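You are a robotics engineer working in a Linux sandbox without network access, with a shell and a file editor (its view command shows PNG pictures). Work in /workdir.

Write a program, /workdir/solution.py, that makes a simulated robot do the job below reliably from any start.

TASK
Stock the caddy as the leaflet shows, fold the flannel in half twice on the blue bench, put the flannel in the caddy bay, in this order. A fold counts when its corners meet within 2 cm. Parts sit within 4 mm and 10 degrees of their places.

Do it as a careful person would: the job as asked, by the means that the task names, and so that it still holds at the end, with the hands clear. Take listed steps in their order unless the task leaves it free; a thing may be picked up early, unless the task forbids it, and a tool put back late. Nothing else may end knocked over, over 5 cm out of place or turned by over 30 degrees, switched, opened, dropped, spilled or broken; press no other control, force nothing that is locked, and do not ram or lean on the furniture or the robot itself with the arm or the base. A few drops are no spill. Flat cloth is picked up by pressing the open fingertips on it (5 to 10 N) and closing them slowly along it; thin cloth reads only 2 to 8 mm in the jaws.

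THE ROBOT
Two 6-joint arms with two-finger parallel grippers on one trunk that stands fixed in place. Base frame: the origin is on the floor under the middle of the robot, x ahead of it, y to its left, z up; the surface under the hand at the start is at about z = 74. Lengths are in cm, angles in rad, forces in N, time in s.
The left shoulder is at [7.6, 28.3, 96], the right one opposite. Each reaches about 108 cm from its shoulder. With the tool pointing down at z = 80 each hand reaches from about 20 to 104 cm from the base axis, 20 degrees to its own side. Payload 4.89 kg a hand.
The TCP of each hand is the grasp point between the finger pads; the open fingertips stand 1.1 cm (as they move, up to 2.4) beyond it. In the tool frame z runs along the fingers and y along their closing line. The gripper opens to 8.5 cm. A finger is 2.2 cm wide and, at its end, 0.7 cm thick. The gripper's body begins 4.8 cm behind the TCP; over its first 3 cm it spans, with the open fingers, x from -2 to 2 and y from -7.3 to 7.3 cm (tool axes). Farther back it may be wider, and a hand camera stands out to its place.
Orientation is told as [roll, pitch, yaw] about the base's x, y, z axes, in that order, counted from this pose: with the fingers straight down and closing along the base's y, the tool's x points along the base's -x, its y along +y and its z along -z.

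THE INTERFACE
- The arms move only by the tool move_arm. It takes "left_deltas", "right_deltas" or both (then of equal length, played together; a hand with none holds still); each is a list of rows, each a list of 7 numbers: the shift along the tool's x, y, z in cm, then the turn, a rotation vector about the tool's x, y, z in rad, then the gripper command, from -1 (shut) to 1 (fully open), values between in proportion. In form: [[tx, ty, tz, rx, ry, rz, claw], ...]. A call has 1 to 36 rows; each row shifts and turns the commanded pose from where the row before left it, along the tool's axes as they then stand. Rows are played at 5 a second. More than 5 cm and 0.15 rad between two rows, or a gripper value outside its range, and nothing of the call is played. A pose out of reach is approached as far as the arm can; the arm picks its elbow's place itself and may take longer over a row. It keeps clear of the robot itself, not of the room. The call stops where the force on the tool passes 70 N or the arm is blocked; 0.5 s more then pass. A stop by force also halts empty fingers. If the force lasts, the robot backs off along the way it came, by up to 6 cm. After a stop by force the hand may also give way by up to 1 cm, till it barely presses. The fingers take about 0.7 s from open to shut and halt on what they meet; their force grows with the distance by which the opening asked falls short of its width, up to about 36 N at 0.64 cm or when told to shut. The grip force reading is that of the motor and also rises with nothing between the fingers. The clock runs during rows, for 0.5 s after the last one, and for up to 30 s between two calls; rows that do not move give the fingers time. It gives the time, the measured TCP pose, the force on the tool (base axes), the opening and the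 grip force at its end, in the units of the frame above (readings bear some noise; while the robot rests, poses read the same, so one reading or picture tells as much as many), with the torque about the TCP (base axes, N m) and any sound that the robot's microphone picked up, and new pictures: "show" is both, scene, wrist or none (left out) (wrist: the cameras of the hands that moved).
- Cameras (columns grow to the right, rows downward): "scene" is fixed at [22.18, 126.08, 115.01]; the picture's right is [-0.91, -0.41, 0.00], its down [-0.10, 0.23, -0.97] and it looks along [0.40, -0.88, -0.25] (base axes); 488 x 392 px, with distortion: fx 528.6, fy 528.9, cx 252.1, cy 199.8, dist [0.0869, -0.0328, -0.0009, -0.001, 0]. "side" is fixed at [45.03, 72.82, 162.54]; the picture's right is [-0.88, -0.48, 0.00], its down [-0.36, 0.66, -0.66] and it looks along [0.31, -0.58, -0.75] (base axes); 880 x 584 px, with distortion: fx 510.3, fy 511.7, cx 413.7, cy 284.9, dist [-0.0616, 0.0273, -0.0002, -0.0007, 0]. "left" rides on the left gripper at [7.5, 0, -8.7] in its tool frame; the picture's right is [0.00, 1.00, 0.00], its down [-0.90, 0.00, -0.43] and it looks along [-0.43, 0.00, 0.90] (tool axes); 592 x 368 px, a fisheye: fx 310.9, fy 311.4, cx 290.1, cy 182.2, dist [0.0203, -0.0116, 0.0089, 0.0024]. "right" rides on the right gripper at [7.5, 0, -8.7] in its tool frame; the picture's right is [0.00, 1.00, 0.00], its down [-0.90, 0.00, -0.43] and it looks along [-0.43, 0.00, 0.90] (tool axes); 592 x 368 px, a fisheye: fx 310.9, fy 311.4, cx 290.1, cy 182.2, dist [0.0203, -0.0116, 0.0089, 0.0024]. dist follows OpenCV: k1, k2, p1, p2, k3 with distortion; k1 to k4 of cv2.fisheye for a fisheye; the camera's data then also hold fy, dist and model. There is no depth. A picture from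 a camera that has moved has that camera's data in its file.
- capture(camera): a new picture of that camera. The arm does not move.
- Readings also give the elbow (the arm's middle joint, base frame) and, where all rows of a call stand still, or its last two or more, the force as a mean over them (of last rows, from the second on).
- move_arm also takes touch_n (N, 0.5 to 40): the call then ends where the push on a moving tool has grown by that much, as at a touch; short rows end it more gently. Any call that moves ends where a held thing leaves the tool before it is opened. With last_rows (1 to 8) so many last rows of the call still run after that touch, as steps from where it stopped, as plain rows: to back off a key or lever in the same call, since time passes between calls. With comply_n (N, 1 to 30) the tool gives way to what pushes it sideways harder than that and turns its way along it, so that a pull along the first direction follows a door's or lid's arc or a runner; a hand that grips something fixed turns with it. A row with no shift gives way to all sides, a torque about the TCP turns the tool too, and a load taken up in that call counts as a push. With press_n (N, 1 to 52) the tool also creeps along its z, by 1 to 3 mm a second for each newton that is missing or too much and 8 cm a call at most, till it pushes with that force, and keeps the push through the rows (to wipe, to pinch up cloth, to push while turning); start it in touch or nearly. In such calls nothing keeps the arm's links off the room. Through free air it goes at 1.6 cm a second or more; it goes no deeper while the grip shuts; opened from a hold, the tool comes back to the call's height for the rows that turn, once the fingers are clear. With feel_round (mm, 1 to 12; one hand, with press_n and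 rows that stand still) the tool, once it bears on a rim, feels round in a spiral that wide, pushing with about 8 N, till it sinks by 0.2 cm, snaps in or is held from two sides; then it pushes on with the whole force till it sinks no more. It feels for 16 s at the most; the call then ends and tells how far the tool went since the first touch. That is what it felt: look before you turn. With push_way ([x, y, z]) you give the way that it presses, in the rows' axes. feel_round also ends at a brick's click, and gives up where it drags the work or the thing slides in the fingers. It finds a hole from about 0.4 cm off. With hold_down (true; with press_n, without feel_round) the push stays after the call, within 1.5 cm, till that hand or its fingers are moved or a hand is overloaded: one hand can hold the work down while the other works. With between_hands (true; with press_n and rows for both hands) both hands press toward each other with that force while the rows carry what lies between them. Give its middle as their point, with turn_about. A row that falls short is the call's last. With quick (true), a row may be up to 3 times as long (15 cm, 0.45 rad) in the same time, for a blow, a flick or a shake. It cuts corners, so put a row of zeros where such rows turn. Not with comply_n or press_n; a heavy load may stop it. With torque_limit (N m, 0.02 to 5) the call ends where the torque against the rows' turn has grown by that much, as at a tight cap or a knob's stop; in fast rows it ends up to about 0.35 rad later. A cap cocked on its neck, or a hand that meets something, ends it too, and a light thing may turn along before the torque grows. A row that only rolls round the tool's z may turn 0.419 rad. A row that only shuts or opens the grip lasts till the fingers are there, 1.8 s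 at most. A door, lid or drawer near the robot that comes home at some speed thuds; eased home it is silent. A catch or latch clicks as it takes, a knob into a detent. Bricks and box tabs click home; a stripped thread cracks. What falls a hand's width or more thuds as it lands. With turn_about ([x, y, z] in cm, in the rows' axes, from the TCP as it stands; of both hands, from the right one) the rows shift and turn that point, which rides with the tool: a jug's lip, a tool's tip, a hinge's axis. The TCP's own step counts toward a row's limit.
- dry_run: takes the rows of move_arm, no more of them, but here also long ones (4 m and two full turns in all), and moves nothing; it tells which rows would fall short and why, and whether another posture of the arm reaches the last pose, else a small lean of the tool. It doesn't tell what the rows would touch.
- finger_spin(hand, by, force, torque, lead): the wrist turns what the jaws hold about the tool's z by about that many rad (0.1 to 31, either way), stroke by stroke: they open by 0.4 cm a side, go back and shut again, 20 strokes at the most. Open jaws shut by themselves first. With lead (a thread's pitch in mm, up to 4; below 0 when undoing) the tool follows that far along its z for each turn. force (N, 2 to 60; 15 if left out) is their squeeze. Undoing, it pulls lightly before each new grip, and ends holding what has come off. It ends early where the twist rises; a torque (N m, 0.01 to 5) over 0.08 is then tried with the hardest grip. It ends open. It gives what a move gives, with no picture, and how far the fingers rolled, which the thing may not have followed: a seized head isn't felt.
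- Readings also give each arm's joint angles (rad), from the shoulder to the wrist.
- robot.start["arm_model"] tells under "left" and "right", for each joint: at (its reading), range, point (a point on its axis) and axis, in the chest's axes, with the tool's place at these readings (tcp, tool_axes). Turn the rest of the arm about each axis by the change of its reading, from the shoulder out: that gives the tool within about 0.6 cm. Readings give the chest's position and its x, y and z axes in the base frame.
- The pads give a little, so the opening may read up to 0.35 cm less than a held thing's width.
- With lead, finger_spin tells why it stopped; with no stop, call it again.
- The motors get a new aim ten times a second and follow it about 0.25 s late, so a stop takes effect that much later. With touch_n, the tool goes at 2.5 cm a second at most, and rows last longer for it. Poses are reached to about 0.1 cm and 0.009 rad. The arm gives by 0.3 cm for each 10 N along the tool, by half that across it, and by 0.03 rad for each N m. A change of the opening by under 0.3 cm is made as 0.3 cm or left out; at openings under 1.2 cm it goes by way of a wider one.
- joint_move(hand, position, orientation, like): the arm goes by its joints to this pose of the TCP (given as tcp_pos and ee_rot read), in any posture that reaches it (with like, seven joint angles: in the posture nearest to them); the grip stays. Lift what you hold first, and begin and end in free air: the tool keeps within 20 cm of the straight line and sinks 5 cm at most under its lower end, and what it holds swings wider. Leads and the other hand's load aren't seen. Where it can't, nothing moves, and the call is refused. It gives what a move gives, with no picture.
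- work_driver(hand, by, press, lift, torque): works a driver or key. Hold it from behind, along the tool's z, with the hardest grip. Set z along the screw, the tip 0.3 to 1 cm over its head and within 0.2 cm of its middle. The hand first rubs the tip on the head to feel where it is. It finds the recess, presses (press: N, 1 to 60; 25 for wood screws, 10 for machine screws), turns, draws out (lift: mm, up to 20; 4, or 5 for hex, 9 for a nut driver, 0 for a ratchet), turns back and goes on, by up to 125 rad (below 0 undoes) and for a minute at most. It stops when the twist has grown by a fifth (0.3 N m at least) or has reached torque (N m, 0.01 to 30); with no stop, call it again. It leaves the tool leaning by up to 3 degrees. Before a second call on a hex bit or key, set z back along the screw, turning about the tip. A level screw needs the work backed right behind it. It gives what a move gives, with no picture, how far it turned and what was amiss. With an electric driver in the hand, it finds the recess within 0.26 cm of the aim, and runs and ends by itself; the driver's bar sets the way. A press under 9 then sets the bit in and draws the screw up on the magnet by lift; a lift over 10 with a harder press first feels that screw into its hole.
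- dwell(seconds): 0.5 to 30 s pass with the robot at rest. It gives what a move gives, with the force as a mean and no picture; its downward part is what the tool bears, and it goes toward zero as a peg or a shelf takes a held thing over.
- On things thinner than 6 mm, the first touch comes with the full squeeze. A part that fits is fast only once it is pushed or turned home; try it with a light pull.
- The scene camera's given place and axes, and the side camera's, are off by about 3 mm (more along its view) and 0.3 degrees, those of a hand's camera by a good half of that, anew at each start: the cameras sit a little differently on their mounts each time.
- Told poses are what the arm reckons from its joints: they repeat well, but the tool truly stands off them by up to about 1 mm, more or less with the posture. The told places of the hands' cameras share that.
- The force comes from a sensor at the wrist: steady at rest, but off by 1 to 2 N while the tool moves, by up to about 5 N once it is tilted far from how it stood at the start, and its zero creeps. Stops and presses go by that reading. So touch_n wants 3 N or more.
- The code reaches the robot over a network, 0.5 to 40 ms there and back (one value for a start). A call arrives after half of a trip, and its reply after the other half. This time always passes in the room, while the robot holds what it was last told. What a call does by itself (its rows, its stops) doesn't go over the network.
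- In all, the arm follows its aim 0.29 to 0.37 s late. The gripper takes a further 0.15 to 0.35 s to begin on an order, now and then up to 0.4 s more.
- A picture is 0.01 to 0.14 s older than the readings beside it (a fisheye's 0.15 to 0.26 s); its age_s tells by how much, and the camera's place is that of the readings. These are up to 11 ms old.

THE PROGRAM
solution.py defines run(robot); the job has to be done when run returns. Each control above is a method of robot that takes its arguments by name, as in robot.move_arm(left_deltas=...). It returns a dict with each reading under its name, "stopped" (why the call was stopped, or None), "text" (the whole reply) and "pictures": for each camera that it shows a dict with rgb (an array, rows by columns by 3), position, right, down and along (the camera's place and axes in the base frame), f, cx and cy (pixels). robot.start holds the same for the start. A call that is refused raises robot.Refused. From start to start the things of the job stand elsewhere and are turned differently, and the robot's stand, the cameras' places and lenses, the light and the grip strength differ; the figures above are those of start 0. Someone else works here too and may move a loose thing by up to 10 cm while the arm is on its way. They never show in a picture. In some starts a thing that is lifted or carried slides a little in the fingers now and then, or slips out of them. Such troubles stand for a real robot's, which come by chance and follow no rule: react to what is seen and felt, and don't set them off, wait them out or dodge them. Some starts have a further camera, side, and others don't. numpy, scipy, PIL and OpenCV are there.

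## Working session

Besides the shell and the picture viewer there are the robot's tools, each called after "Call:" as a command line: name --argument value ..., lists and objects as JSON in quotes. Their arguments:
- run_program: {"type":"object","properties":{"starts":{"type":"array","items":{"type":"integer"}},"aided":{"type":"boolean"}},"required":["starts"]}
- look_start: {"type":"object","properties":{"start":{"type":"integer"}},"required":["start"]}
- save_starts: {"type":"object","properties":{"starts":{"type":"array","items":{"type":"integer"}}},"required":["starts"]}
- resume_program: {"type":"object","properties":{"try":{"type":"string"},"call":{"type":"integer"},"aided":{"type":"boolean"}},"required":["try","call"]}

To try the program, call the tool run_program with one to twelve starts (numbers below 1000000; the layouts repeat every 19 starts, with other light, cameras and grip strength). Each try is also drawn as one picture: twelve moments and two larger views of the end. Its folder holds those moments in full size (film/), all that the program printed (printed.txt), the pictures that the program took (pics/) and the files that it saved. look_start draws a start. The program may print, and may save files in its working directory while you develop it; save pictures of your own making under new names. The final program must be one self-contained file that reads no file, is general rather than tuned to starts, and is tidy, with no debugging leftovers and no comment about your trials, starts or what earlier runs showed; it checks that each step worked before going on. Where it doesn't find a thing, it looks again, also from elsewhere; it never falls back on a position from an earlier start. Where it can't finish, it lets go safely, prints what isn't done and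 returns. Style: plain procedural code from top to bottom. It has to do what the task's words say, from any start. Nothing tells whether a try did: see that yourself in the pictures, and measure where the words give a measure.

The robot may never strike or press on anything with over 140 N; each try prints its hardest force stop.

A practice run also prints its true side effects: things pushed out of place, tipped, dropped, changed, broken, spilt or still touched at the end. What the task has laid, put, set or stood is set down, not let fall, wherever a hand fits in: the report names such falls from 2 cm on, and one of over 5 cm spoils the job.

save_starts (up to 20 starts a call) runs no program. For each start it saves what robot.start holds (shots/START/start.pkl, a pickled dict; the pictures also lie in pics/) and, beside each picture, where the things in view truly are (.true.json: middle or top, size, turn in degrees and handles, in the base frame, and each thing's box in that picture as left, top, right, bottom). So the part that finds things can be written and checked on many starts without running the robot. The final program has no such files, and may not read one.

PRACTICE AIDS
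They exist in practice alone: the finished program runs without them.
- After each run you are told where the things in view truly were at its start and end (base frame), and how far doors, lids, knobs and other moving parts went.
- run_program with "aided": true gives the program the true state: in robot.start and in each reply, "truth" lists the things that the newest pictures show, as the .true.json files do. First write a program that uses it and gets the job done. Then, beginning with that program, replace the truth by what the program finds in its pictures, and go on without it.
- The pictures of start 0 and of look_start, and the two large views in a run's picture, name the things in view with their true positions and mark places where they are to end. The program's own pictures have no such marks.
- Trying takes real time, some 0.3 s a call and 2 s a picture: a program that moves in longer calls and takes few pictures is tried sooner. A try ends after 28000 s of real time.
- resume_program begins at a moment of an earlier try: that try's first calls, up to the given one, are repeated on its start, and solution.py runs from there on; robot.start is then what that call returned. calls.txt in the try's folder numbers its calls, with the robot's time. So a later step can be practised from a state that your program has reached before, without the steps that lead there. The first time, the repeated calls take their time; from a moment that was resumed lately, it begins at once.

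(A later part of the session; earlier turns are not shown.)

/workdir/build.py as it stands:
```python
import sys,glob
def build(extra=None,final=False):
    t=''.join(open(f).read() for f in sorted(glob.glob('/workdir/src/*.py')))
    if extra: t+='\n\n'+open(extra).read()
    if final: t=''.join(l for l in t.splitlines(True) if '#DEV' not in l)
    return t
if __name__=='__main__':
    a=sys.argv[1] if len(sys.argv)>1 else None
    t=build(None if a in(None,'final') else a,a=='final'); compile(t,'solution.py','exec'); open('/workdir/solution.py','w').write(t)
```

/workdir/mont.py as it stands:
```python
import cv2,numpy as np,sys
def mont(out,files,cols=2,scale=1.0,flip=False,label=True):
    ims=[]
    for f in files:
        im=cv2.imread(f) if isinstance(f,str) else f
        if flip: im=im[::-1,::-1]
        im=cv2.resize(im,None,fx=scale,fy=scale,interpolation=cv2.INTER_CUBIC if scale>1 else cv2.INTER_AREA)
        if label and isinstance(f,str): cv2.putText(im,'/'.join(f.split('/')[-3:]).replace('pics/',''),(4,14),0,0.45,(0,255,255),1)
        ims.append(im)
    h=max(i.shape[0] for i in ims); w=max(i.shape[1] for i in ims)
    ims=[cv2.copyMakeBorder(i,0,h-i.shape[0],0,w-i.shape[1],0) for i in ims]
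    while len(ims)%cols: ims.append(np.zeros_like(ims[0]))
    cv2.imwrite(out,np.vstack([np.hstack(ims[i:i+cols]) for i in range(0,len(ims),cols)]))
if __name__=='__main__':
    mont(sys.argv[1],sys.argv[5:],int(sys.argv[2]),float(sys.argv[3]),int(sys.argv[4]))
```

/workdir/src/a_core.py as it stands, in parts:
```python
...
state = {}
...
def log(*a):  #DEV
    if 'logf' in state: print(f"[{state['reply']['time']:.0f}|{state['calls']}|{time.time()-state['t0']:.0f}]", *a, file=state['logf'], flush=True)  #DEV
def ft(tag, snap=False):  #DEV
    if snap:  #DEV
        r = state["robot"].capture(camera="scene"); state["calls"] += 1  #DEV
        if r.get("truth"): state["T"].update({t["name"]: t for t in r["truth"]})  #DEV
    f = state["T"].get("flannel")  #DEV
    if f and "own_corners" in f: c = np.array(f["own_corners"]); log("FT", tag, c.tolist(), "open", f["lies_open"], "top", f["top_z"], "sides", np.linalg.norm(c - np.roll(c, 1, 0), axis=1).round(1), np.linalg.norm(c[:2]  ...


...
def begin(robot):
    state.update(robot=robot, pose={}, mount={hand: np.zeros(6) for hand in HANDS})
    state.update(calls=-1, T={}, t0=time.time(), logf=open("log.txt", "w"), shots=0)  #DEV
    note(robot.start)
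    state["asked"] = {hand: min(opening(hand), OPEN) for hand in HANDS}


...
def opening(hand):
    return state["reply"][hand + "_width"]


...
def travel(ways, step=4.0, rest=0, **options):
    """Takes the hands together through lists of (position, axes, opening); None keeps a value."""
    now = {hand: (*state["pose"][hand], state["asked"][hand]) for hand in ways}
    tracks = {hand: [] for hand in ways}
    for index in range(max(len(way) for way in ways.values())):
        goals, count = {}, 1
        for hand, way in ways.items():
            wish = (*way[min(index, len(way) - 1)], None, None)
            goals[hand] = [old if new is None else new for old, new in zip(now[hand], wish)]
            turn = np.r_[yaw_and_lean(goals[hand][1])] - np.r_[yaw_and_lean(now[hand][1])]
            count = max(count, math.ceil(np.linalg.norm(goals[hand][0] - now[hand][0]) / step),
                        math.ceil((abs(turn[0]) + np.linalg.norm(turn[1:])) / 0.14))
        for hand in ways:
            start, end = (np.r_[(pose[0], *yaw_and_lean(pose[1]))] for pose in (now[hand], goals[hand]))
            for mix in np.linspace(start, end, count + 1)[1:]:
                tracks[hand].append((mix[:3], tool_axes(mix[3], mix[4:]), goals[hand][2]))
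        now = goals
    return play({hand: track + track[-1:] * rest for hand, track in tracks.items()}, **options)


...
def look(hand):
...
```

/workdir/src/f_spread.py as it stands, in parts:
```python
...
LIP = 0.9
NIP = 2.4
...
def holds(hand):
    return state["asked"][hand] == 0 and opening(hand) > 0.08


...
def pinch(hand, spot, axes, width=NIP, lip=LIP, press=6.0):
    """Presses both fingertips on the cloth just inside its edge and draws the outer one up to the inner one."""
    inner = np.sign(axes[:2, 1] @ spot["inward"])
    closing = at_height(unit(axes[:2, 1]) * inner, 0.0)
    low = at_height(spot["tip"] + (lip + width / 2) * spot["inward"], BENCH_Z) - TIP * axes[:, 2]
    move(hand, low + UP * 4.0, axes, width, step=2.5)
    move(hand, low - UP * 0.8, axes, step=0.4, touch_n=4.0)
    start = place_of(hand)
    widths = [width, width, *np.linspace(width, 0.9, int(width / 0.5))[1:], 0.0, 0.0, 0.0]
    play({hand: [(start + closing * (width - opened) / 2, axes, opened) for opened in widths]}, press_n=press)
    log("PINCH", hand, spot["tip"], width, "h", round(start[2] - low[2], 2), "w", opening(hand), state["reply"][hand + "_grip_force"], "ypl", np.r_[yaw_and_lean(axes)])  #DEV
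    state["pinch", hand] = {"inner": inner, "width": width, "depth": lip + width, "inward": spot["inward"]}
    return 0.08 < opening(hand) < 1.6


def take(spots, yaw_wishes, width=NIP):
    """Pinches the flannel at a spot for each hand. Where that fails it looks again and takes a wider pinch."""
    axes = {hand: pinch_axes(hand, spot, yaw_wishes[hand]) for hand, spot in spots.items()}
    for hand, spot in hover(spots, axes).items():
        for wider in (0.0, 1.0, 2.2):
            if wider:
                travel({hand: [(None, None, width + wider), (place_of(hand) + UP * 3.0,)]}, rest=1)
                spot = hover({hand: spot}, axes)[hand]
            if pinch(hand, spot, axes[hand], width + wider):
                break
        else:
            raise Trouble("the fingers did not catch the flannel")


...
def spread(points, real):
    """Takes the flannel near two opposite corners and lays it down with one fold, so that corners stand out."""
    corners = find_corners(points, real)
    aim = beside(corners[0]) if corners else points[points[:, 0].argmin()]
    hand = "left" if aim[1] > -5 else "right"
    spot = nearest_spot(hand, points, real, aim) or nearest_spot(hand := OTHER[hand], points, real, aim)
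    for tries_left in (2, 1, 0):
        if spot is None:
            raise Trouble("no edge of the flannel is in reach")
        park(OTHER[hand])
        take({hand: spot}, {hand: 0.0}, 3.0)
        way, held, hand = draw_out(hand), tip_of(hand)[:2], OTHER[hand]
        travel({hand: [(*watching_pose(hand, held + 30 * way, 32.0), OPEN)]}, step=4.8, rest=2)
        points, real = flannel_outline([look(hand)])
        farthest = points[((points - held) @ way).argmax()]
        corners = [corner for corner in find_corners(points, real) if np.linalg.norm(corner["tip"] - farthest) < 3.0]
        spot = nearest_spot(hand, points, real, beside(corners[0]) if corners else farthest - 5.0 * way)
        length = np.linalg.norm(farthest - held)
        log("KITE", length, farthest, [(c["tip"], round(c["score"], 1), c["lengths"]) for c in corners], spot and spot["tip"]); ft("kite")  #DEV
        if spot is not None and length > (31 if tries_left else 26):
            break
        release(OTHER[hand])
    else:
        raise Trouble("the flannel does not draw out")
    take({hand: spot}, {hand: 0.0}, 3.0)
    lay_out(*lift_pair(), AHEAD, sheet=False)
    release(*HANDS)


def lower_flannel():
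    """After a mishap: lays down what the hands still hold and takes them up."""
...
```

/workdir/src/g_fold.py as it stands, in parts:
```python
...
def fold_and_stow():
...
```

```bash
cd /workdir && cat src/d_stock.py; cat show.py off.py t6.py; ls runs
```

```text
# ---------------------------------------------------------------- looking round

def survey():
    """Pictures of the whole bench from both hands. Keeps the maps of its top and of its bare part."""
    views = []
    for x, y, z in ((56.0, 27.0, 126.0), (72.0, 21.0, 120.0)):
        travel({hand: route(hand, *camera_pose([x, y * SIDE[hand], z]), BENCH_Z + 16, OPEN) for hand in HANDS}, step=4.8, rest=1)
        views += [look(hand) for hand in HANDS]
    state["bare"] = bare_bench(views)
    state["top"] = filled_hull(largest(state["bare"]))
    if state["top"].sum() * CELL ** 2 < 2000:
        raise Trouble("the blue bench is not in sight")
    return views


def view_from_above(hand, xy, distance, yaw=None):
    """A picture with the fingers pointing at this place on the bench from that far."""
    away = outward(hand, xy)
    for lean in (0.0, 0.15, 0.3, 0.45, 0.6, 0.75):
        axes = tool_axes(bearing(away) if yaw is None else yaw, lean * away)
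        position = at_height(xy, BENCH_Z) - distance * axes[:, 2]
        if spare_reach(hand, position, axes) > 1:
            travel({hand: route(hand, position, axes, min(position[2], BENCH_Z + 16), OPEN)}, step=4.8, rest=1)
            return look(hand)
    raise Trouble("a place on the bench is out of reach")


def nearer_hand(xy):
    """The right hand where it reaches well, since it serves the caddy; else the hand that is nearer."""
    spare = {hand: spare_reach(hand, at_height(xy, BENCH_Z + 14), tool_axes()) for hand in HANDS}
    return "right" if spare["right"] > min(2.0, spare["left"]) else "left"


def measure_caddy(views):
    """Finds the caddy, and calibrates the right camera on its pockets by turning the hand above them."""
    caddy = spot_caddy(views)
    if caddy is None:
        raise Trouble("the caddy is not in sight")
    park("left")
    close = []
    for turn, lean, height in ((-1.3, 0.0, 9.0), (0.0, 0.0, 19.0), (0.0, 0.0, 9.0), (1.55, 0.0, 9.0)):
        yaw = wrap(caddy[2] + turn, 2 * math.pi)
        position = from_caddy(caddy, (-11.5, 0.0)) + at_height(2.5 * heading(yaw), height)
        if spare_reach("right", position, tool_axes(yaw)) > 0:
            travel({"right": route("right", position, tool_axes(yaw), position[2], OPEN)}, step=4.8, rest=3)
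            close.append(look("right"))
    caddy = fit_caddy(close, caddy, POCKETS, spans=(1.0, 0.6))[0]
    caddy, mount, agreeing = fit_caddy(close, caddy, POCKETS, calibrate=True)
    log("caddy", caddy, mount * [1, 1, 1, 57, 57, 57], agreeing, state["T"].get("caddy bay"))  #DEV
    if agreeing < 60:
        raise Trouble("the caddy's pockets are not clear in the pictures")
    state["caddy"], state["mount"]["right"] = caddy, mount


def caddy_map(margin):
    local = (MAP_XY - state["caddy"][:2]) @ np.array([heading(state["caddy"][2]), across(heading(state["caddy"][2]))]).T
    return (np.abs(local) < CADDY_SIZE / 2 + margin).all(-1)


def spot_parts(views, names):
    """Notes where the pictures show these parts on the bench."""
    allowed = cv2.dilate(state["top"].astype(np.uint8), disc(8)) > 0
    for name in names:
        found = [part for part in (spot_part(view, name, allowed & ~caddy_map(0.0)) for view in views) if part]
        state["spotted"][name] = [part["middle"][:2] for part in sorted(found, key=lambda part: -part["match"])]
        log("spotted", name, [(p["middle"], round(p["match"], 2)) for p in found])  #DEV


def find_part(name):
    """Looks closely at the part where it was last seen, else seeks it anew. Gives the hand, the part and the picture."""
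    allowed = (cv2.dilate(state["top"].astype(np.uint8), disc(8)) > 0) & ~caddy_map(0.0)
    for _ in range(3):
        while state["spotted"][name]:
            xy = state["spotted"][name].pop(0)
            hand = nearer_hand(xy)
            park(OTHER[hand])
            view = view_from_above(hand, xy, 16.0)
            part = spot_part(view, name, allowed)
            log("close", name, part and (part["middle"], round(part["match"], 2), part["rest"][2]))  #DEV
            if part and part["match"] > 0.4:
                state["spotted"][name] = [part["middle"][:2]]
                if np.linalg.norm(part["middle"][:2] - xy) < 3:
                    return hand, part, view
        spot_parts(survey(), [name])
    raise Trouble(f"the {name} is not in sight")


# ---------------------------------------------------------------- handling the parts

# How far below the top the fingertips take an upright part, and the widths that the jaws meet along its x and y.
GRIPS = {"jar": (2.0, 4.4, 4.4), "brush": (1.1, None, 2.3), "eraser": (1.2, 4.8, 2.0),
         "white dauber": (2.0, 2.4, 2.4), "red dauber": (2.0, 2.4, 2.4)}
CARRY = 8.0


def clearance(view, part, points):
    """The least room round these points, from what the picture shows besides the part and the bench."""
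    key = ("room", part["name"])
    if key not in view:
        pixels = np.stack(np.mgrid[:view["rgb"].shape[0], :view["rgb"].shape[1]][::-1], -1)
        beyond = map_value(depth_inside(state["top"]), on_level(view, pixels, BENCH_Z)) < 0.7
        free = view["bench"] | beyond | ~view["seen"] | hull_mask(view, clouds_of(part["name"], part["middle"], part["axes"]), 5)
        free = cv2.morphologyEx(free.astype(np.uint8), cv2.MORPH_CLOSE, disc(2)) > 0
        view[key] = ndimage.distance_transform_edt(free) - ndimage.distance_transform_edt(~free)
    room = sample(view[key], project(view, points), 50.0)
    return (room * np.linalg.norm(points - view["position"], axis=1) / view["focal"][0]).min()


def upright_grips(part):
    """Ways to take an upright part from above, as (yaw of the tool, width, fit for the caddy)."""
    _, lengthwise, crosswise = GRIPS[part["name"]]
    if part["name"] in ROUND:
        return [(yaw, crosswise, True) for yaw in np.radians(np.arange(-120, 121, 15))]
    grips = [(wrap(part["yaw"] + turn), crosswise, lengthwise is None) for turn in (0, math.pi)]
    return grips + [(wrap(part["yaw"] + turn), lengthwise, True) for turn in (-math.pi / 2, math.pi / 2) if lengthwise]


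def grip_pose(part, axes, width, depth):
    top = part["middle"] + UP * half_height(part["name"], part["axes"])
    return top - UP * depth - axes[:, 2] * tip_length(width)


def choose_grip(hand, part, view):
    """The grip with the most room for the fingers, as (yaw, lean, width, spare opening, fit for the caddy)."""
    best = (-math.inf, None)
    for yaw, width, final in upright_grips(part):
        along = heading(yaw) * np.sign(heading(yaw) @ outward(hand, part["middle"]))
        for lean, spare in ((lean, spare) for lean in (0.0, 0.15, 0.3, 0.45) for spare in (2.0, 1.2)):
            axes = tool_axes(yaw, lean * along)
            position = grip_pose(part, axes, width, GRIPS[part["name"]][0])
            if min(spare_reach(hand, position + UP * rise, axes) for rise in (0, CARRY)) < 0.3:
                continue
            half = (width + spare) / 2
            fingers = box_points((-1.1, 0, 1.1), (-half - 0.9, -half, half, half + 0.9), (2.3, 1.0))
            room = min(clearance(view, part, position + fingers @ axes.T), 0.5)
            handy = final and hand == "right" and lean == 0
            score = 3 * room + 1.2 * handy + 0.2 * spare - 3 * lean - 0.15 * abs(yaw - 0.2) + 0.5 * (final and not handy) * (width < 3)
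            if score > best[0]:
                best = (score, (yaw, lean * along, width, spare, handy))
    log("grip", best)  #DEV
    if best[1] is None:
        raise Trouble(f"the {part['name']} is out of reach")
    return best[1]


def pick_part(hand, part, grip):
    """Takes the part and lifts it. Gives how it sits in the hand."""
    name, (yaw, lean, width, spare, _) = part["name"], grip
    depth = GRIPS[name][0]
    axes = tool_axes(yaw, lean)
    above = grip_pose(part, axes, width, depth) + UP * (depth + 3.5)
    travel({hand: route(hand, above, axes, BENCH_Z + 12, OPEN)}, rest=2)
    seen = fit_resting(look(hand), name, part["rest"], part["middle"][:2], part["yaw"], rounds=3)
    log("pregrasp", name, seen["middle"], round(seen["yaw"], 3), round(seen["match"], 2), "first", part["middle"], round(part["yaw"], 3))  #DEV
    if seen["match"] < 0.35 or np.linalg.norm(seen["middle"] - part["middle"]) > 1.0:
        raise Trouble(f"the {name} is not where it was")
    if name not in ROUND:
        axes = tool_axes(yaw + seen["yaw"] - part["yaw"], lean)
    position = grip_pose(seen, axes, width, depth)
    move(hand, position + UP * (depth + 1.0), axes, width + spare, rest=1)
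    if not move(hand, position, axes, step=0.5, touch_n=6.0):
        move(hand, above)
        raise Trouble(f"the fingers met something beside the {name}")
    settle(hand, position, axes)
    position, axes = state["pose"][hand]
    play({hand: [(position, axes, opened) for opened in (width + spare / 2, width + 0.1, width - 0.4, 0.0, 0.0)]})
    offset = axes.T @ (seen["middle"] - position) * [1, 0, 1]
    tilt = math.atan2(-axes[2, 0], -axes[2, 2])
    held = {"name": name, "width": opening(hand), "middle": offset, "lean": tilt,
            "turn": round(wrap(seen["yaw"] - yaw) / (math.pi / 2)) * math.pi / 2}
    if abs(opening(hand) - width + 0.1) > 0.5:
        move(hand, width=width + spare)
        move(hand, above)
        raise Trouble(f"the grip on the {name} failed")
    look(hand)  #DEV
    move(hand, position + UP * CARRY, step=2.5, rest=1)
    log("held", held)  #DEV
    look(hand)  #DEV
    return held


def carrying_pose(held, foot, yaw):
    """The tool's pose that stands the held part upright on the point `foot`."""
    axes = spin(yaw * UP) @ spin([0, held["lean"], 0]) @ DOWN
    return foot + UP * half_height(held["name"], UPRIGHT) - axes @ held["middle"], axes


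def check_held(hand, held):
    if abs(opening(hand) - held["width"]) > 0.5:
        raise Trouble(f"the {held['name']} slipped out of the fingers")


def let_go(hand, held, spare):
    position, axes = state["pose"][hand]
    play({hand: [(position, axes, held["width"] + share * spare) for share in (0.5, 1.0, 1.0)]})
    move(hand, position + UP * 3.5, step=1.2)


def free_spot():
    """A bare place on the bench that both hands reach."""
    room = np.minimum(depth_inside(state["bare"] & state["top"] & ~caddy_map(1.0)), 10.0)
    far = np.max([np.linalg.norm(MAP_XY - shoulder(hand)[:2], axis=-1) for hand in HANDS], 0)
    score = room - 0.05 * far - 5 * np.maximum(far - 87, 0)
    return MAP_XY[np.unravel_index(score.argmax(), score.shape)]


def set_down(hand, held, xy):
    """Stands the held part on the bench, turned as the caddy wants it."""
    yaw = wrap(state["caddy"][2] + math.pi / 2 - held["turn"] - yaw_and_lean(axes_of(hand))[0], math.pi) + yaw_and_lean(axes_of(hand))[0]
    yaw = 0.0 if held["name"] in ROUND else wrap(yaw, math.pi) if abs(yaw) > 2.0 else yaw
    position, axes = carrying_pose(held, at_height(xy, BENCH_Z), yaw)
    state["spotted"][held["name"]] = [xy]
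    travel({hand: [(position + UP * CARRY, axes), (position + UP * 1.2,)]}, step=3.0, rest=1)
    check_held(hand, held)
    look(hand)  #DEV
    move(hand, position - UP * 0.5, axes, step=0.25, touch_n=3.0)
    log("set down at", place_of(hand) - position)  #DEV
    let_go(hand, held, 2.0)


def insert(held, empty):
    """Sets the held part into its pocket."""
    name, caddy = held["name"], state["caddy"]
    turn = 0.0 if name in ROUND else wrap(math.pi / 2 - held["turn"] - 0.1, math.pi) + 0.1
    if abs(turn) > 1 and yaw_and_lean(axes_of("right"))[0] < caddy[2]:
        turn = -abs(turn)
    position, axes = carrying_pose(held, from_caddy(caddy, POCKETS[name][0]), caddy[2] + turn)
    watch = position + at_height(4.5 * heading(caddy[2] + turn), 5.5)
    travel({"right": [(at_height(watch, max(watch[2], place_of("right")[2])), axes), (watch,)]}, step=3.0, rest=3)
    check_held("right", held)
    view = look("right")
    view["seen"] &= ~hull_mask(view, clouds_of(name, place_of("right") + axes @ held["middle"], spin((caddy[2] + turn + held["turn"]) * UP)), 12)
    caddy, _, agreeing = fit_caddy([view], caddy, empty)
    log("caddy again", caddy - state["caddy"], agreeing)  #DEV
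    if agreeing < 15:
        raise Trouble("the caddy is not where it was")
    position, axes = carrying_pose(held, from_caddy(caddy, POCKETS[name][0]), caddy[2] + turn)
    travel({"right": [(position + UP * 5.5, axes), (position + UP * 0.6,)]}, step=2.0, rest=1)
    look("right")  #DEV
    offsets = [np.zeros(2)] + [radius * heading(angle) for radius, count in ((0.16, 6), (0.32, 12))
                               for angle in np.linspace(0, 2 * math.pi, count, endpoint=False)]
    for offset in offsets:
        aim = position + at_height(offset, 0.0)
        move("right", aim + UP * 0.4, axes, step=0.5)
        settle("right", aim + UP * 0.4, axes)
        move("right", aim - UP * 2.4, axes, step=0.2, touch_n=4.0)
        sunk = position[2] - place_of("right")[2]
        log("insert", name, offset, "sunk", round(sunk, 2))  #DEV
        check_held("right", held)
        if sunk > 1.0:
            let_go("right", held, 0.9)
            look("right")  #DEV
            return
    raise Trouble(f"the {name} does not go into its pocket")


def stock(name, empty):
    for _ in range(6):
        try:
            hand, part, view = find_part(name)
            grip = choose_grip(hand, part, view)
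            held = pick_part(hand, part, grip)
            if not grip[-1]:
                set_down(hand, held, free_spot())
                continue
            insert(held, empty)
            return
        except Trouble as trouble:
            log("TROUBLE", trouble)  #DEV
            print(trouble)
            look(hand); state["robot"].capture(camera="scene")  #DEV
            move(hand, at_height(place_of(hand), BENCH_Z + 16))
    raise Trouble(f"the {name} is not in the caddy")


def stock_caddy():
    views = survey()
    measure_caddy(views)
    state["spotted"] = {}
    spot_parts(views, PARTS)
    names = list(PARTS)
    for index, name in enumerate(names):
        stock(name, names[index:])


import cv2,glob,sys,os
from mont import mont
d=sys.argv[1] if len(sys.argv)>1 and sys.argv[1]!='-' else sorted(glob.glob('runs/*'))[-1]
fs=sorted(glob.glob(d+'/pics/*.png'))
sel=sys.argv[2] if len(sys.argv)>2 else ':'
fs=eval('fs[%s]'%sel) if ':' in sel else [fs[int(i)] for i in sel.split(',')]
def im(f):
    i=cv2.imread(f)
    i=cv2.resize(i[110:420,150:650],(592,368)) if 'side' in f else cv2.resize(i[60:300,60:446],(592,368)) if 'scene' in f else i
    i=cv2.convertScaleAbs(i,alpha=1.25); cv2.putText(i,os.path.basename(f)[:-4],(4,16),0,0.55,(0,255,255),1); return i
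mont('v/a.png',[im(f) for f in fs],int(sys.argv[3]) if len(sys.argv)>3 else 3,float(sys.argv[4]) if len(sys.argv)>4 else 0.75)
import sys,glob,json,pickle; sys.path.insert(0,'/workdir')
import build as _b
exec(compile(_b.build(),'/workdir/all.py','exec')); open('/workdir/all.py','w').write(_b.build())
from devcam import load
from truth import truth
from mont import mont
state.update(mount={h:np.zeros(6) for h in HANDS},pose={})
CAMAX=np.array([[0,1,0],[-0.9024,0,-0.4309],[-0.4309,0,0.9024]]).T
def vpng(f,width=8.5):
    p=load(f); h='left' if 'left' in f.split('/')[-1] else 'right'
    A=np.array([p['right'],p['down'],p['along']]).T@CAMAX.T
    return make_view(p,h,(p['position']-A@CAMERA_AT,A),width)
def vpkl(f):
    p,h,pose,w,m,T=pickle.load(open(f,'rb')); state['mount'][h]=m
    v=make_view(p,h,pose,w); v['hand']=h; v['T']={t['name']:t for t in T or []}; v['width']=w
    import re
    st=int(re.search(r'start(\d+)',f).group(1))%19; t=truth(st); b=(t if isinstance(t,dict) else {x['name']:x for x in t})['caddy bay']['top']; state['caddy']=np.array([b[0]-3.8,b[1],0,76.3])
    return v
def bgr(v,g=1.3): return cv2.convertScaleAbs(np.ascontiguousarray(v['rgb'][:,:,::-1]),alpha=g)
def outline(im,m,c):
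    cv2.drawContours(im,cv2.findContours(m.astype(np.uint8),cv2.RETR_LIST,cv2.CHAIN_APPROX_NONE)[0],-1,c,1)
from off import *
import time
def draw(vs,size=380,R=None):
    pts,real=flannel_outline(vs); cs=find_corners(pts,real); v=vs[0]
    c=(pts.min(0)+pts.max(0))/2; R=R or max((pts.max(0)-pts.min(0)).max()/2+4,12); k=size/(2*R)
    g=np.stack(np.mgrid[:size,:size],-1); xy=c+R-g/k
    px=project(v,np.concatenate([xy,np.full((size,size,1),74.1)],-1)).astype(np.float32)
    im=cv2.remap(bgr(v),px[...,0],px[...,1],cv2.INTER_LINEAR)
    P=lambda p: tuple(int(x) for x in ((c+R-np.asarray(p)[:2])*k)[::-1])
    for p,r in zip(pts[::4],real[::4]): cv2.circle(im,P(p),1,(0,255,0) if r else (0,0,255),-1)
    T=vs[-1]['T'].get('flannel') or v['T'].get('flannel')
    if T:
        for i,q in enumerate(T['own_corners']): cv2.circle(im,P(q),5,(255,255,255),1)
    for q in cs:
        for a,l in zip(q['arms'],q['lengths']): cv2.line(im,P(q['apex']),P(q['apex']+a*min(l,3)),(0,255,255),1)
        cv2.putText(im,f"{q['score']:.1f}",P(q['apex']+q['inward']*3),0,0.45,(255,255,255),1)
    return im,P,pts,real
if __name__=='__main__':
    fs=[['005_start0/v0002','005_start0/v0003','005_start0/v0005','005_start0/v0006'],['008_start0/v0017','008_start0/v0018'],['009_start0/v0019','009_start0/v0020'],['009_start0/v0035','009_start0/v0036'],['010_start0/v0013'],['010_start0/v0039'],['007_start0/v0010'],['005_start7/v0146']]
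    ims=[]
    for f in fs:
        t=time.time(); ims.append(draw([vpkl('runs/'+x+'.pkl') for x in f])[0]); print(time.time()-t)
    mont('v/a.png',ims,4,0.9)
002_start0
003_start0
003_start1
003_start10
003_start11
003_start2
003_start3
003_start4
003_start5
003_start6
003_start7
003_start8
003_start9
004_start5
005_start0
005_start1
005_start5
005_start7
006_start0
007_start0
008_start0
009_start0
010_start0
011_start0
011_start1
011_start10
011_start12
011_start2
011_start3
011_start4
011_start5
012_start0
013_start0
```

```bash
cd /workdir && ls runs/013_start0/pics | head -40; python3 show.py runs/013_start0 0:30 5 0.6
```

```text
237_left.json
237_left.png
238_right.json
238_right.png
240_left.json
240_left.png
241_right.json
241_right.png
243_left.json
243_left.png
244_right.json
244_right.png
248_left.json
248_left.png
253_scene.json
253_scene.png
256_right.json
256_right.png
263_right.json
263_right.png
273_left.json
273_left.png
274_right.json
274_right.png
276_left.json
276_left.png
277_right.json
277_right.png
280_left.json
280_left.png
286_scene.json
286_scene.png
289_right.json
289_right.png
296_right.json
296_right.png
301_scene.json
301_scene.png
304_left.json
304_left.png
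```

View /workdir/v/a.png

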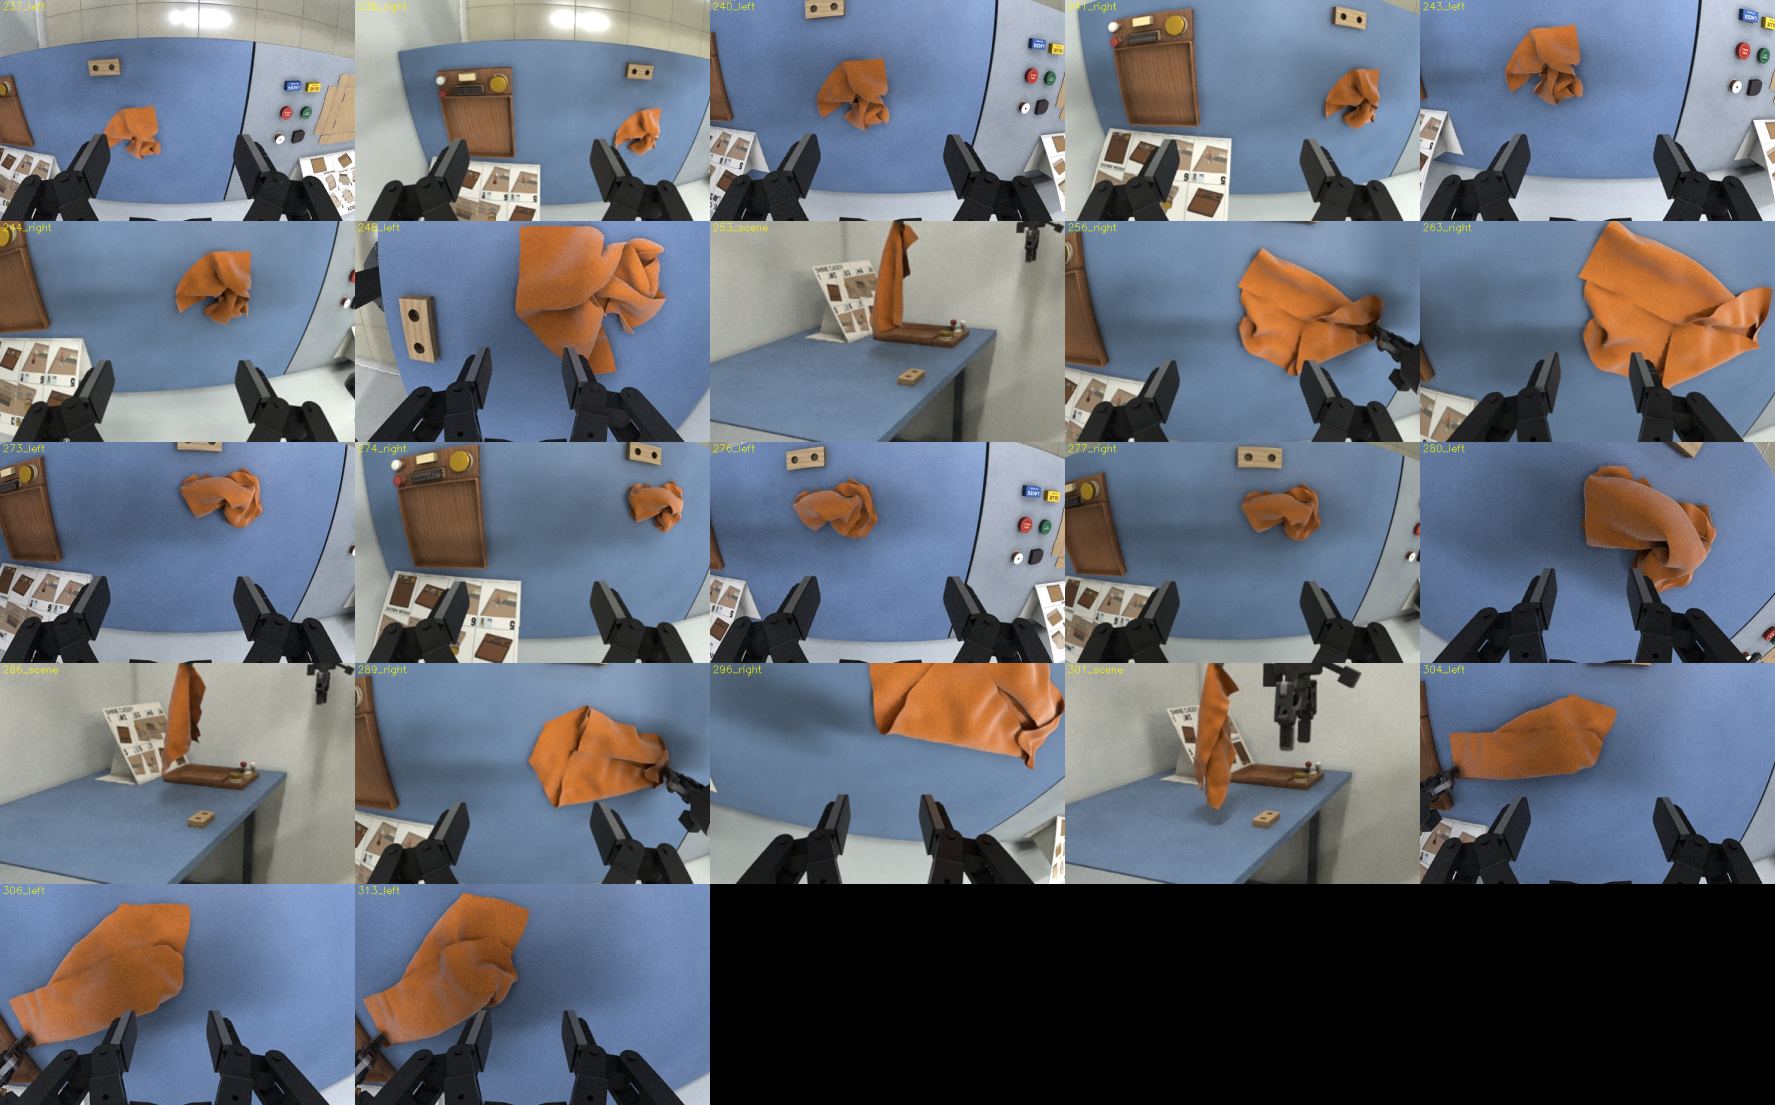

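```bash
cd /workdir && grep -h "PINCH" runs/01*/log.txt runs/009*/log.txt | sed 's/ypl.*//' | awk '{$1="";print}' | head -70; grep -h " w 0.0 \| w 0.0[0-9] \| w -0" runs/0*/log.txt | sed 's/.* w / w /' | sort | uniq -c | sort -rn | head -20; tail -5 runs/009_start0/calls.txt | cut -c1-200; sed -n 268,272p runs/009_start0/calls.txt | cut -c1-200
```

```text
 PINCH right [81.89 16.4 ] 3.0 w 0.25
 PINCH left [75.5 -5.05] 2.4 w 0.2
 PINCH left [88.6 44.17] 2.4 w 0.2
 PINCH right [82.13 16.72] 2.4 w 0.31
 PINCH right [81.71 17.29] 3.4 w 0.2
 PINCH left [81.39 42.16] 2.4 w 0.0
 PINCH left [82.07 41.99] 3.4 w 0.31
 PINCH right [73.6 17.01] 2.4 w 0.17
 PINCH right [74.23 17.31] 3.4 w 0.25
 PINCH left [90.61 -3.86] 2.4 w 0.45
 PINCH left [89.94 -4.07] 3.4 w 0.36
 PINCH right [ 90.94 -29.8 ] 2.4 w 0.03
 PINCH right [ 90.47 -29.29] 3.4 w 0.0
 PINCH left [88.01 42.64] 2.4 w 0.39
 PINCH left [87.4 42.98] 3.4 w 0.81
 PINCH right [71.37 16.66] 2.4 w 0.17
 PINCH right [71.45 17.36] 3.4 w 0.25
 PINCH left [87.7 44.46] 2.4 w 0.17
 PINCH right [84.2 14.6] 2.4 w 0.53
 PINCH left [97.58 11.49] 2.4 w 0.17
 PINCH left [97.96 10.91] 3.4 w 0.2
 PINCH right [ 97.27 -26.55] 2.4 w 0.0
 PINCH right [ 97.81 -26.11] 3.4 w 0.0
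 PINCH left [92.61 14.02] 3.0 w 0.88
 PINCH left [90.42 0.73] 3.0 w 0.36
 PINCH left [93.15 14.01] 3.0 w 0.33
 PINCH left [93.08 19.48] 3.0 w 0.72
 PINCH left [98.97 7.96] 3.0 w 0.2
 PINCH left [75.62 30.12] 3.0 w 0.27
 PINCH left [76.15 29.67] 4.0 w 0.27
 PINCH left [89.07 32.1 ] 2.4 w 0.0
 PINCH left [88.43 32.39] 3.4 w 0.36
 PINCH right [80.58 12.81] 2.4 w 0.0
 PINCH right [80.37 13.47] 3.4 w 0.0
 PINCH left [92.72 22.95] 3.0 w 0.59
 PINCH left [92.79 22.25] 4.0 w 0.41
 PINCH left [86.83 29.41] 3.0 w 0.24
 PINCH left [96. 19.35] 3.0 w 0.27
 PINCH left [95.5 19.84] 4.0 w 0.27
 PINCH left [86.75 17.11] 3.0 w 0.48
 PINCH left [86.92 17.79] 4.0 w 0.48
 PINCH left [97.44 14.83] 3.0 w 0.36
 PINCH left [97.08 15.43] 4.0 w 0.24
 PINCH left [94.22 21.7 ] 3.0 w 0.36
 PINCH left [93.74 22.22] 4.0 w 0.44
 PINCH left [80.2 13.96] 3.0 h 0.14 w 0.2 35.2
 PINCH right [82.44 0.08] 3.0 h 0.2 w 0.11 19.0
 PINCH left [81.61 4.91] 3.0 h 0.5 w 0.2 28.6
 PINCH right [92.83 2.97] 3.0 h 0.48 w 0.2 20.0
 PINCH left [81.94 4.71] 3.0 h 0.29 w 0.08 2.0
      3  w 0.0 26.7   
      2  w 0.0 ypl [0.32 0.05 0.02]
      2  w 0.0 ypl [ 2.25  0.03 -0.04]
      2  w 0.0 29.2   
      2  w 0.0 28.8 stopped in row 4 (left hand): the force on the tool changed by as much as was asked; the commanded pose now li {'touch_n': 3.0} 
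      2  w 0.0 28.8   
      1  w 0.08 2.0 ypl [-0.31  0.    0.  ]
      1  w 0.08 2.0  {'press_n': 6.0} 
      1  w 0.08 17.9   
      1  w 0.03 ypl [0.75 0.   0.  ]
      1  w 0.03 1.4  {'press_n': 6.0} 
      1  w 0.0 ypl [0.75 0.   0.  ]
      1  w 0.0 ypl [-1.99  0.    0.  ]
      1  w 0.0 ypl [-1.81  0.    0.  ]
      1  w 0.0 corner-tip -6.467884861277473 -6.050029999937507
      1  w 0.0 corner-tip -2.672880410768645 -6.570029999937503
      1  w 0.0 corner-tip -2.3334605334890552 -6.580001199999899
      1  w 0.0 33.5   
      1  w 0.0 32.9   
      1  w 0.0 31.2  {'press_n': 6.0} 
281 463.1 s move_arm
282 465.6 s move_arm
283 465.6 s capture
284 465.6 s capture
285 465.6 s capture
268 431.8 s capture
269 431.8 s capture
270 435.1 s move_arm
271 436.6 s move_arm
272 445.6 s move_arm
```

```bash
cd /workdir && grep -n " w 0.0 [0-9]\| w 0.03 [0-9]\| w 0.0 corner" runs/0*/log.txt | cut -c1-210 | sed 's/err.*F//' | head -50
```

```text
runs/005_start1/log.txt:68:[77|51|85]    mv right [ 70.41 -30.45  86.54]  [0.0, -0.4, 0.1] w 0.0 13.0   
runs/005_start1/log.txt:71:[78|53|88]    mv right [ 70.39 -30.46  90.03]  [0.0, -0.8, -0.6] w 0.0 13.5   
runs/009_start0/log.txt:36:[446|24|127]    mv left [88.3   5.26 76.64]  [0.0, 0.9, 6.3] w 0.0 0.6  {'press_n': 7.0} 
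runs/009_start0/log.txt:40:[458|28|154]    mv left [70.83  3.01 77.27]  [0.1, -0.3, -0.4] w 0.0 0.1   
runs/011_start0/log.txt:375:[450|283|791]    mv left [81.53 42.16 76.61]  [0.4, -0.3, 6.5] w 0.0 25.5  {'press_n': 6.0} 
runs/011_start0/log.txt:430:[553|318|1131]    mv right [ 90.98 -29.74  76.64]  [-1.2, 1.1, 6.2] w 0.03 1.4  {'press_n': 6.0} 
runs/011_start0/log.txt:434:[560|321|1172]    mv right [ 90.48 -29.29  76.63]  [-1.5, 1.3, 6.2] w 0.0 29.2  {'press_n': 6.0} 
runs/011_start0/log.txt:437:[562|322|1181]    mv right [ 90.43 -29.33  88.05]  [0.0, -0.3, -0.1] w 0.0 29.2   
runs/011_start0/log.txt:554:[732|397|1719]    mv right [ 97.31 -26.42  76.55]  [1.3, 0.7, 5.0] w 0.0 29.1  {'press_n': 6.0} 
runs/011_start0/log.txt:558:[740|400|1742]    mv right [ 97.74 -25.97  76.56]  [0.2, 0.8, 5.8] w 0.0 28.9  {'press_n': 6.0} 
runs/011_start0/log.txt:561:[742|401|1748]    mv right [ 97.47 -26.18  87.94]  [-0.4, -0.1, -0.7] w 0.0 28.8   
runs/011_start1/log.txt:211:[237|165|316]    mv right [66.02 -7.78 89.96]  [0.1, -0.4, -0.3] w 0.0 17.1   
runs/011_start12/log.txt:38:[48|27|77]    mv left [82.04 41.64 78.8 ]  [0.0, -0.3, 0.2] w 0.0 26.7   
runs/011_start2/log.txt:117:[139|89|207]    mv right [ 67.84 -39.86  87.03]  [-0.3, 0.3, -0.4] w 0.0 32.9   
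runs/011_start2/log.txt:120:[140|91|210]    mv right [ 67.82 -39.84  89.97]  [-0.1, 0.2, -0.5] w 0.0 33.5   
runs/011_start4/log.txt:115:[135|88|192]    mv right [59.91 -0.19 79.15]  [0.8, -0.5, 0.7] w 0.0 26.4   
runs/011_start5/log.txt:301:[343|229|562]    mv left [89.12 32.2  76.66]  [-0.3, 0.5, 5.4] w 0.0 31.2  {'press_n': 6.0} 
runs/011_start5/log.txt:310:[358|236|597]    mv right [80.48 12.78 76.57]  [-0.3, -0.3, 6.0] w 0.0 30.3  {'press_n': 6.0} 
runs/011_start5/log.txt:314:[365|239|620]    mv right [80.3 13.5 76.6]  [-0.7, -0.9, 7.2] w 0.0 30.6  {'press_n': 6.0} 
runs/011_start5/log.txt:317:[367|240|626]    mv right [80.18 13.19 88.  ]  [0.6, -0.2, 0.4] w 0.0 30.2   
runs/012_start0/log.txt:55:[491|311|169]    mv left [73.14  0.85 77.51]  [0.0, -0.5, -0.1] w 0.0 27.4  {'press_n': 6.0} 
runs/012_start0/log.txt:57:[493|313|172]    mv left [74.16 -0.27 82.55]  [0.0, -0.3, -0.5] w 0.0 26.7   
runs/012_start0/log.txt:60:[493|314|174] REL 0.8 3.5 w 0.0 corner-tip -6.467884861277473 -6.050029999937507
runs/012_start0/log.txt:61:[495|315|177]    mv left [73.19  0.89 78.04]  [0.3, -0.5, -0.3] w 0.0 26.7   
runs/012_start0/log.txt:62:[497|316|184]    mv left [73.22  0.83 76.55]  [-0.5, 0.0, 1.0] w 0.0 27.2 stopped in row 8 (left hand): the force on the tool chang
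runs/012_start0/log.txt:71:[506|323|215]    mv left [71.12  2.02 78.4 ]  [-1.1, 2.0, 6.7] w 0.0 29.4  {'press_n': 6.0} 
runs/012_start0/log.txt:73:[508|325|221]    mv left [72.1   0.92 83.07]  [0.3, -0.4, -0.4] w 0.0 29.3   
runs/012_start0/log.txt:76:[508|326|223] REL 0.3 2.0 w 0.0 corner-tip -2.672880410768645 -6.570029999937503
runs/012_start0/log.txt:77:[510|327|225]    mv left [71.14  2.05 79.02]  [0.2, -0.6, -0.2] w 0.0 29.2   
runs/012_start0/log.txt:78:[511|328|228]    mv left [71.12  2.05 78.39]  [-0.2, -0.6, 0.2] w 0.0 28.8 stopped in row 4 (left hand): the force on the tool chan
runs/012_start0/log.txt:87:[520|335|253]    mv left [70.96  2.72 78.39]  [-1.8, 2.1, 6.1] w 0.0 28.7  {'press_n': 6.0} 
runs/012_start0/log.txt:89:[522|337|257]    mv left [71.98  1.58 83.08]  [-0.1, -0.4, -1.0] w 0.0 28.7   
runs/012_start0/log.txt:92:[522|338|259] REL 0.0 2.4 w 0.0 corner-tip -2.3334605334890552 -6.580001199999899
runs/012_start0/log.txt:93:[523|339|261]    mv left [70.89  2.77 78.95]  [-0.1, -0.7, -0.2] w 0.0 28.8   
runs/012_start0/log.txt:94:[525|340|264]    mv left [70.94  2.73 78.39]  [-0.1, 0.1, 1.4] w 0.0 28.8 stopped in row 4 (left hand): the force on the tool chang
```

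```bash
cd /workdir && python3 - <<'E'
import re
p='src/a_core.py'; s=open(p).read()
s=s.replace("wish = (*way[min(index, len(way) - 1)], None, None)","wish = (*way[min(index, len(way) - 1)], None, None, None)")
open(p,'w').write(s)
p='src/f_spread.py'; s=open(p).read()
s=s.replace('''    return state["asked"][hand] == 0 and opening(hand) > 0.08''','''    return state["asked"][hand] == 0 and opening(hand) > 0.045''')
s=s.replace("    return 0.08 < opening(hand) < 1.6","    return holds(hand) and opening(hand) < 1.6")
s=s.replace("def take(spots, yaw_wishes, width=NIP):","def take(spots, yaw_wishes, width=NIP, lip=LIP):")
s=s.replace("if pinch(hand, spot, axes[hand], width + wider):","if pinch(hand, spot, axes[hand], width + wider, lip + wider / 3):")
s=s.replace("take({hand: spot}, {hand: 0.0}, 3.0)","take({hand: spot}, {hand: 0.0}, 3.0, 1.5)")
open(p,'w').write(s)
E
cat > dev/m3.py <<'E'
def run(robot):
    begin(robot); state["calls"] = 200 if robot.start["time"] < 400 else 269
    state["caddy"] = np.array([82.4, -43.2, 0.0, 76.3])
    try:
        fold_and_stow()
    except Trouble as t:
        log('END', t); print('END', t)
E
sed -i 's/    for _ in range(3):\n        try:/XX/' src/g_fold.py
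python3 - <<'E'
p='/workdir/src/g_fold.py'; s=open(p).read()
s=s.replace('''            log("TROUBLE", trouble)  #DEV
            lower_flannel()''','''            log("TROUBLE", trouble)  #DEV
            if state.get("once"): ft("trouble", True); look("left"); look("right"); raise  #DEV
            lower_flannel()''')
open(p,'w').write(s)
E
sed -i 's/    try:$/    state["once"] = True\n    try:/' dev/m3.py; python3 build.py dev/m3.py
```

```text
(no output)
```

Call:
resume_program --try "009_start0" --call 269 --aided true

```text
start 0: the program ran to its end; ended at 535 s after 63 calls; force stops 0; side effects: flannel is still touched; picture: runs/014_start0/film.png
truly, at the start (base frame, cm): cream jar middle [77.6, 42.9, 76.3], turned -107.0 degrees; welt brush middle [89.7, 31.7, 75.9], turned -58.0 degrees; suede eraser middle [73.2, 13.4, 75.7], turned 69.0 degrees; white dauber middle [62.6, 19.9, 76.9], turned -127.0 degrees; red dauber middle [77.7, 27.4, 76.9], turned 180.0 degrees; flannel middle [91.1, 15.1, 75.8], its own corners [[97.4, 22.6, 74.4], [95.0, 13.3, 74.1], [95.9, 4.3, 76.1], [80.1, 21.1, 74.1]], 28% lying open; blue bench top [94.7, -9.7, 74.0], turned -90.0 degrees; caddy bay top [86.2, -43.2, 74.5], turned -90.0 degrees; dauber block middle [67.2, 7.3, 75.0], turned -90.0 degrees; shine caddy middle [82.4, -43.2, 75.5], turned -90.0 degrees
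truly, at the end (base frame, cm): cream jar middle [70.9, -35.3, 76.8], turned -137.0 degrees; welt brush middle [72.9, -44.5, 76.4], turned -90.0 degrees; suede eraser middle [68.9, -44.3, 76.2], turned 90.0 degrees; white dauber middle [69.0, -51.7, 77.3], turned -142.0 degrees; red dauber middle [72.9, -51.7, 77.3], turned 156.0 degrees; flannel middle [91.0, -18.5, 77.8], its own corners [[81.8, -12.2, 74.1], [85.4, -27.2, 90.9], [102.0, -29.5, 75.7], [97.5, -3.5, 76.3]], 44% lying open; blue bench top [94.7, -9.7, 74.0], turned -90.0 degrees; caddy bay top [86.2, -43.2, 74.5], turned -90.0 degrees; shine caddy middle [82.4, -43.2, 75.5], turned -90.0 degrees; dauber block middle [67.2, 7.3, 75.0], turned -90.0 degrees; leaflet middle [111.4, -44.8, 87.3], turned -93.0 degrees
END the flannel slipped out of the fingers
```

Call:
resume_program --try "005_start0" --call 200 --aided true

```text
start 0: the program ran to its end; ended at 363 s after 44 calls; force stops 0; side effects: flannel is still touched; picture: runs/015_start0/film.png
truly, at the start (base frame, cm): cream jar middle [77.6, 42.9, 76.3], turned -107.0 degrees; welt brush middle [89.7, 31.7, 75.9], turned -58.0 degrees; suede eraser middle [73.2, 13.4, 75.7], turned 69.0 degrees; white dauber middle [62.6, 19.9, 76.9], turned -127.0 degrees; red dauber middle [77.7, 27.4, 76.9], turned 180.0 degrees; flannel middle [91.1, 15.1, 75.8], its own corners [[97.4, 22.6, 74.4], [95.0, 13.3, 74.1], [95.9, 4.3, 76.1], [80.1, 21.1, 74.1]], 28% lying open; blue bench top [94.7, -9.7, 74.0], turned -90.0 degrees; caddy bay top [86.2, -43.2, 74.5], turned -90.0 degrees; dauber block middle [67.2, 7.3, 75.0], turned -90.0 degrees; shine caddy middle [82.4, -43.2, 75.5], turned -90.0 degrees
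truly, at the end (base frame, cm): cream jar middle [70.9, -35.3, 76.8], turned -137.0 degrees; welt brush middle [72.9, -44.5, 76.4], turned -90.0 degrees; suede eraser middle [68.9, -44.3, 76.2], turned 90.0 degrees; white dauber middle [69.0, -51.7, 77.3], turned -142.0 degrees; red dauber middle [72.9, -51.7, 77.3], turned 156.0 degrees; flannel middle [84.9, 14.4, 74.8], its own corners [[78.1, 5.1, 74.1], [77.1, 3.9, 75.5], [93.9, 19.7, 74.1], [85.6, 22.4, 74.2]], 41% lying open; blue bench top [94.7, -9.7, 74.0], turned -90.0 degrees; caddy bay top [86.2, -43.2, 74.5], turned -90.0 degrees; dauber block middle [67.2, 7.3, 75.0], turned -90.0 degrees; laces middle [72.2, 66.5, 74.9], turned -85.0 degrees
END the fingers did not catch the flannel
```

```bash
cd /workdir; ls -la --time-style=full-iso runs/014*/solution.py runs/015*/solution.py runs/014*/log.txt runs/015*/log.txt; grep -v " mv \| look " runs/014*/log.txt | cut -c1-260
```

```text
-rw-r--r-- 1 agent agent 12946 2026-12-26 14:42:06.027676934 +0000 runs/014_start0/log.txt
-rw-r--r-- 1 agent agent 74713 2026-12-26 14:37:44.192571731 +0000 runs/014_start0/solution.py
-rw-r--r-- 1 agent agent  6524 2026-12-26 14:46:48.075688830 +0000 runs/015_start0/log.txt
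-rw-r--r-- 1 agent agent 74713 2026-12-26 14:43:15.249486451 +0000 runs/015_start0/solution.py
[436|275|11] place [78.  0.] 5.0 19.13276 96.46242791885346
[438|278|18] FT overview [[69.5, 4.3, 74.1], [71.0, -24.7, 74.1], [97.1, -16.7, 74.2], [89.0, 6.8, 74.3]] open 0.79 top 77.8 sides [19.7 29.  27.3 24.9] [34.7 36.3]
[438|278|18] choices False 743 [(np.float64(3.2), array([90.1 ,  9.24]), array([100.29, -18.08]), np.float64(-1.0), True), (np.float64(3.2), array([90.1 ,  9.24]), array([100.29, -18.08]), np.float64(-1.0), True), (np.float64(-0.6), array([92.08,  5.95]), arra
[438|278|18] KEEP round 278
[449|284|45] PINCH left [90.21  9.43] 2.4 h 0.25 w 0.0 1.4 ypl [-0.24  0.    0.  ]
[459|290|70] PINCH left [90.34  9.18] 3.4 h 0.15 w 0.2 22.0 ypl [-0.24  0.    0.  ]
[465|293|89] PINCH right [100.47 -17.33] 2.4 h 0.4 w 0.25 35.8 ypl [1.09 0.12 0.22]
[471|295|106] SPAN 22.24665617132203 -> 24.523287240736565 w [0.2, 0.25] {'left': np.float64(-0.628588901873919), 'right': np.float64(0.7000029346000434)}
[471|295|107] place [ 91. -15.] 2.0 4.25 96.28867476463972
[475|297|118] FT hang [[58.2, -1.8, 74.1], [56.9, -29.5, 75.8], [57.0, -26.9, 105.8], [55.8, -2.2, 107.1]] open 0.12 top 107.1 sides [33.1 27.8 30.1 24.8] [40.5 41.5]
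[497|309|161] FT overview [[60.8, -2.1, 74.1], [63.5, -31.4, 74.1], [94.2, -27.7, 76.0], [92.7, -2.1, 76.3]] open 0.94 top 76.3 sides [32.  29.4 31.  25.6] [42.1 41.4]
[497|309|161] choices True 905 [(np.float64(7.5), array([60.69, -2.17]), array([ 63.74, -31.37]), np.float64(1.0), True), (np.float64(7.5), array([60.69, -2.17]), array([ 63.74, -31.37]), np.float64(1.0), True), (np.float64(3.7), array([61.12, -6.69]), array([
[497|309|161] KEEP round 309
[506|315|173] PINCH left [60.66 -2.32] 2.4 h 0.19 w 0.0 18.1 ypl [0.83 0.   0.  ]
[517|321|186] PINCH left [60.65 -2.62] 3.4 h 0.09 w 0.17 35.7 ypl [0.83 0.   0.  ]
[523|324|200] PINCH right [ 63.89 -31.57] 2.4 h 0.16 w 0.25 4.6 ypl [-0.66  0.    0.  ]
[530|326|222] SPAN 23.31466059016205 -> 26.057725601121145 w [0.11, 0.25] {'left': np.float64(0.7520569476681546), 'right': np.float64(-0.7299420523299289)}
[530|326|223] place [ 66. -15.] 2.0 4.25 96.81777751947916
[533|328|241] FT hang [[100.6, -2.2, 103.7], [99.2, -27.1, 104.5], [102.2, -27.7, 77.5], [103.0, -1.7, 77.5]] open 0.12 top 106.8 sides [26.3 25.  27.2 26. ] [36.6 37.3]
[535|329|257] TROUBLE the flannel slipped out of the fingers
[535|330|258] FT trouble [[81.8, -12.2, 74.1], [85.4, -27.2, 90.9], [102.0, -29.5, 75.7], [97.5, -3.5, 76.3]] open 0.44 top 92.7 sides [18.1 22.8 22.6 26.4] [26.6 30.4]
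[535|332|260] END the flannel slipped out of the fingers
```

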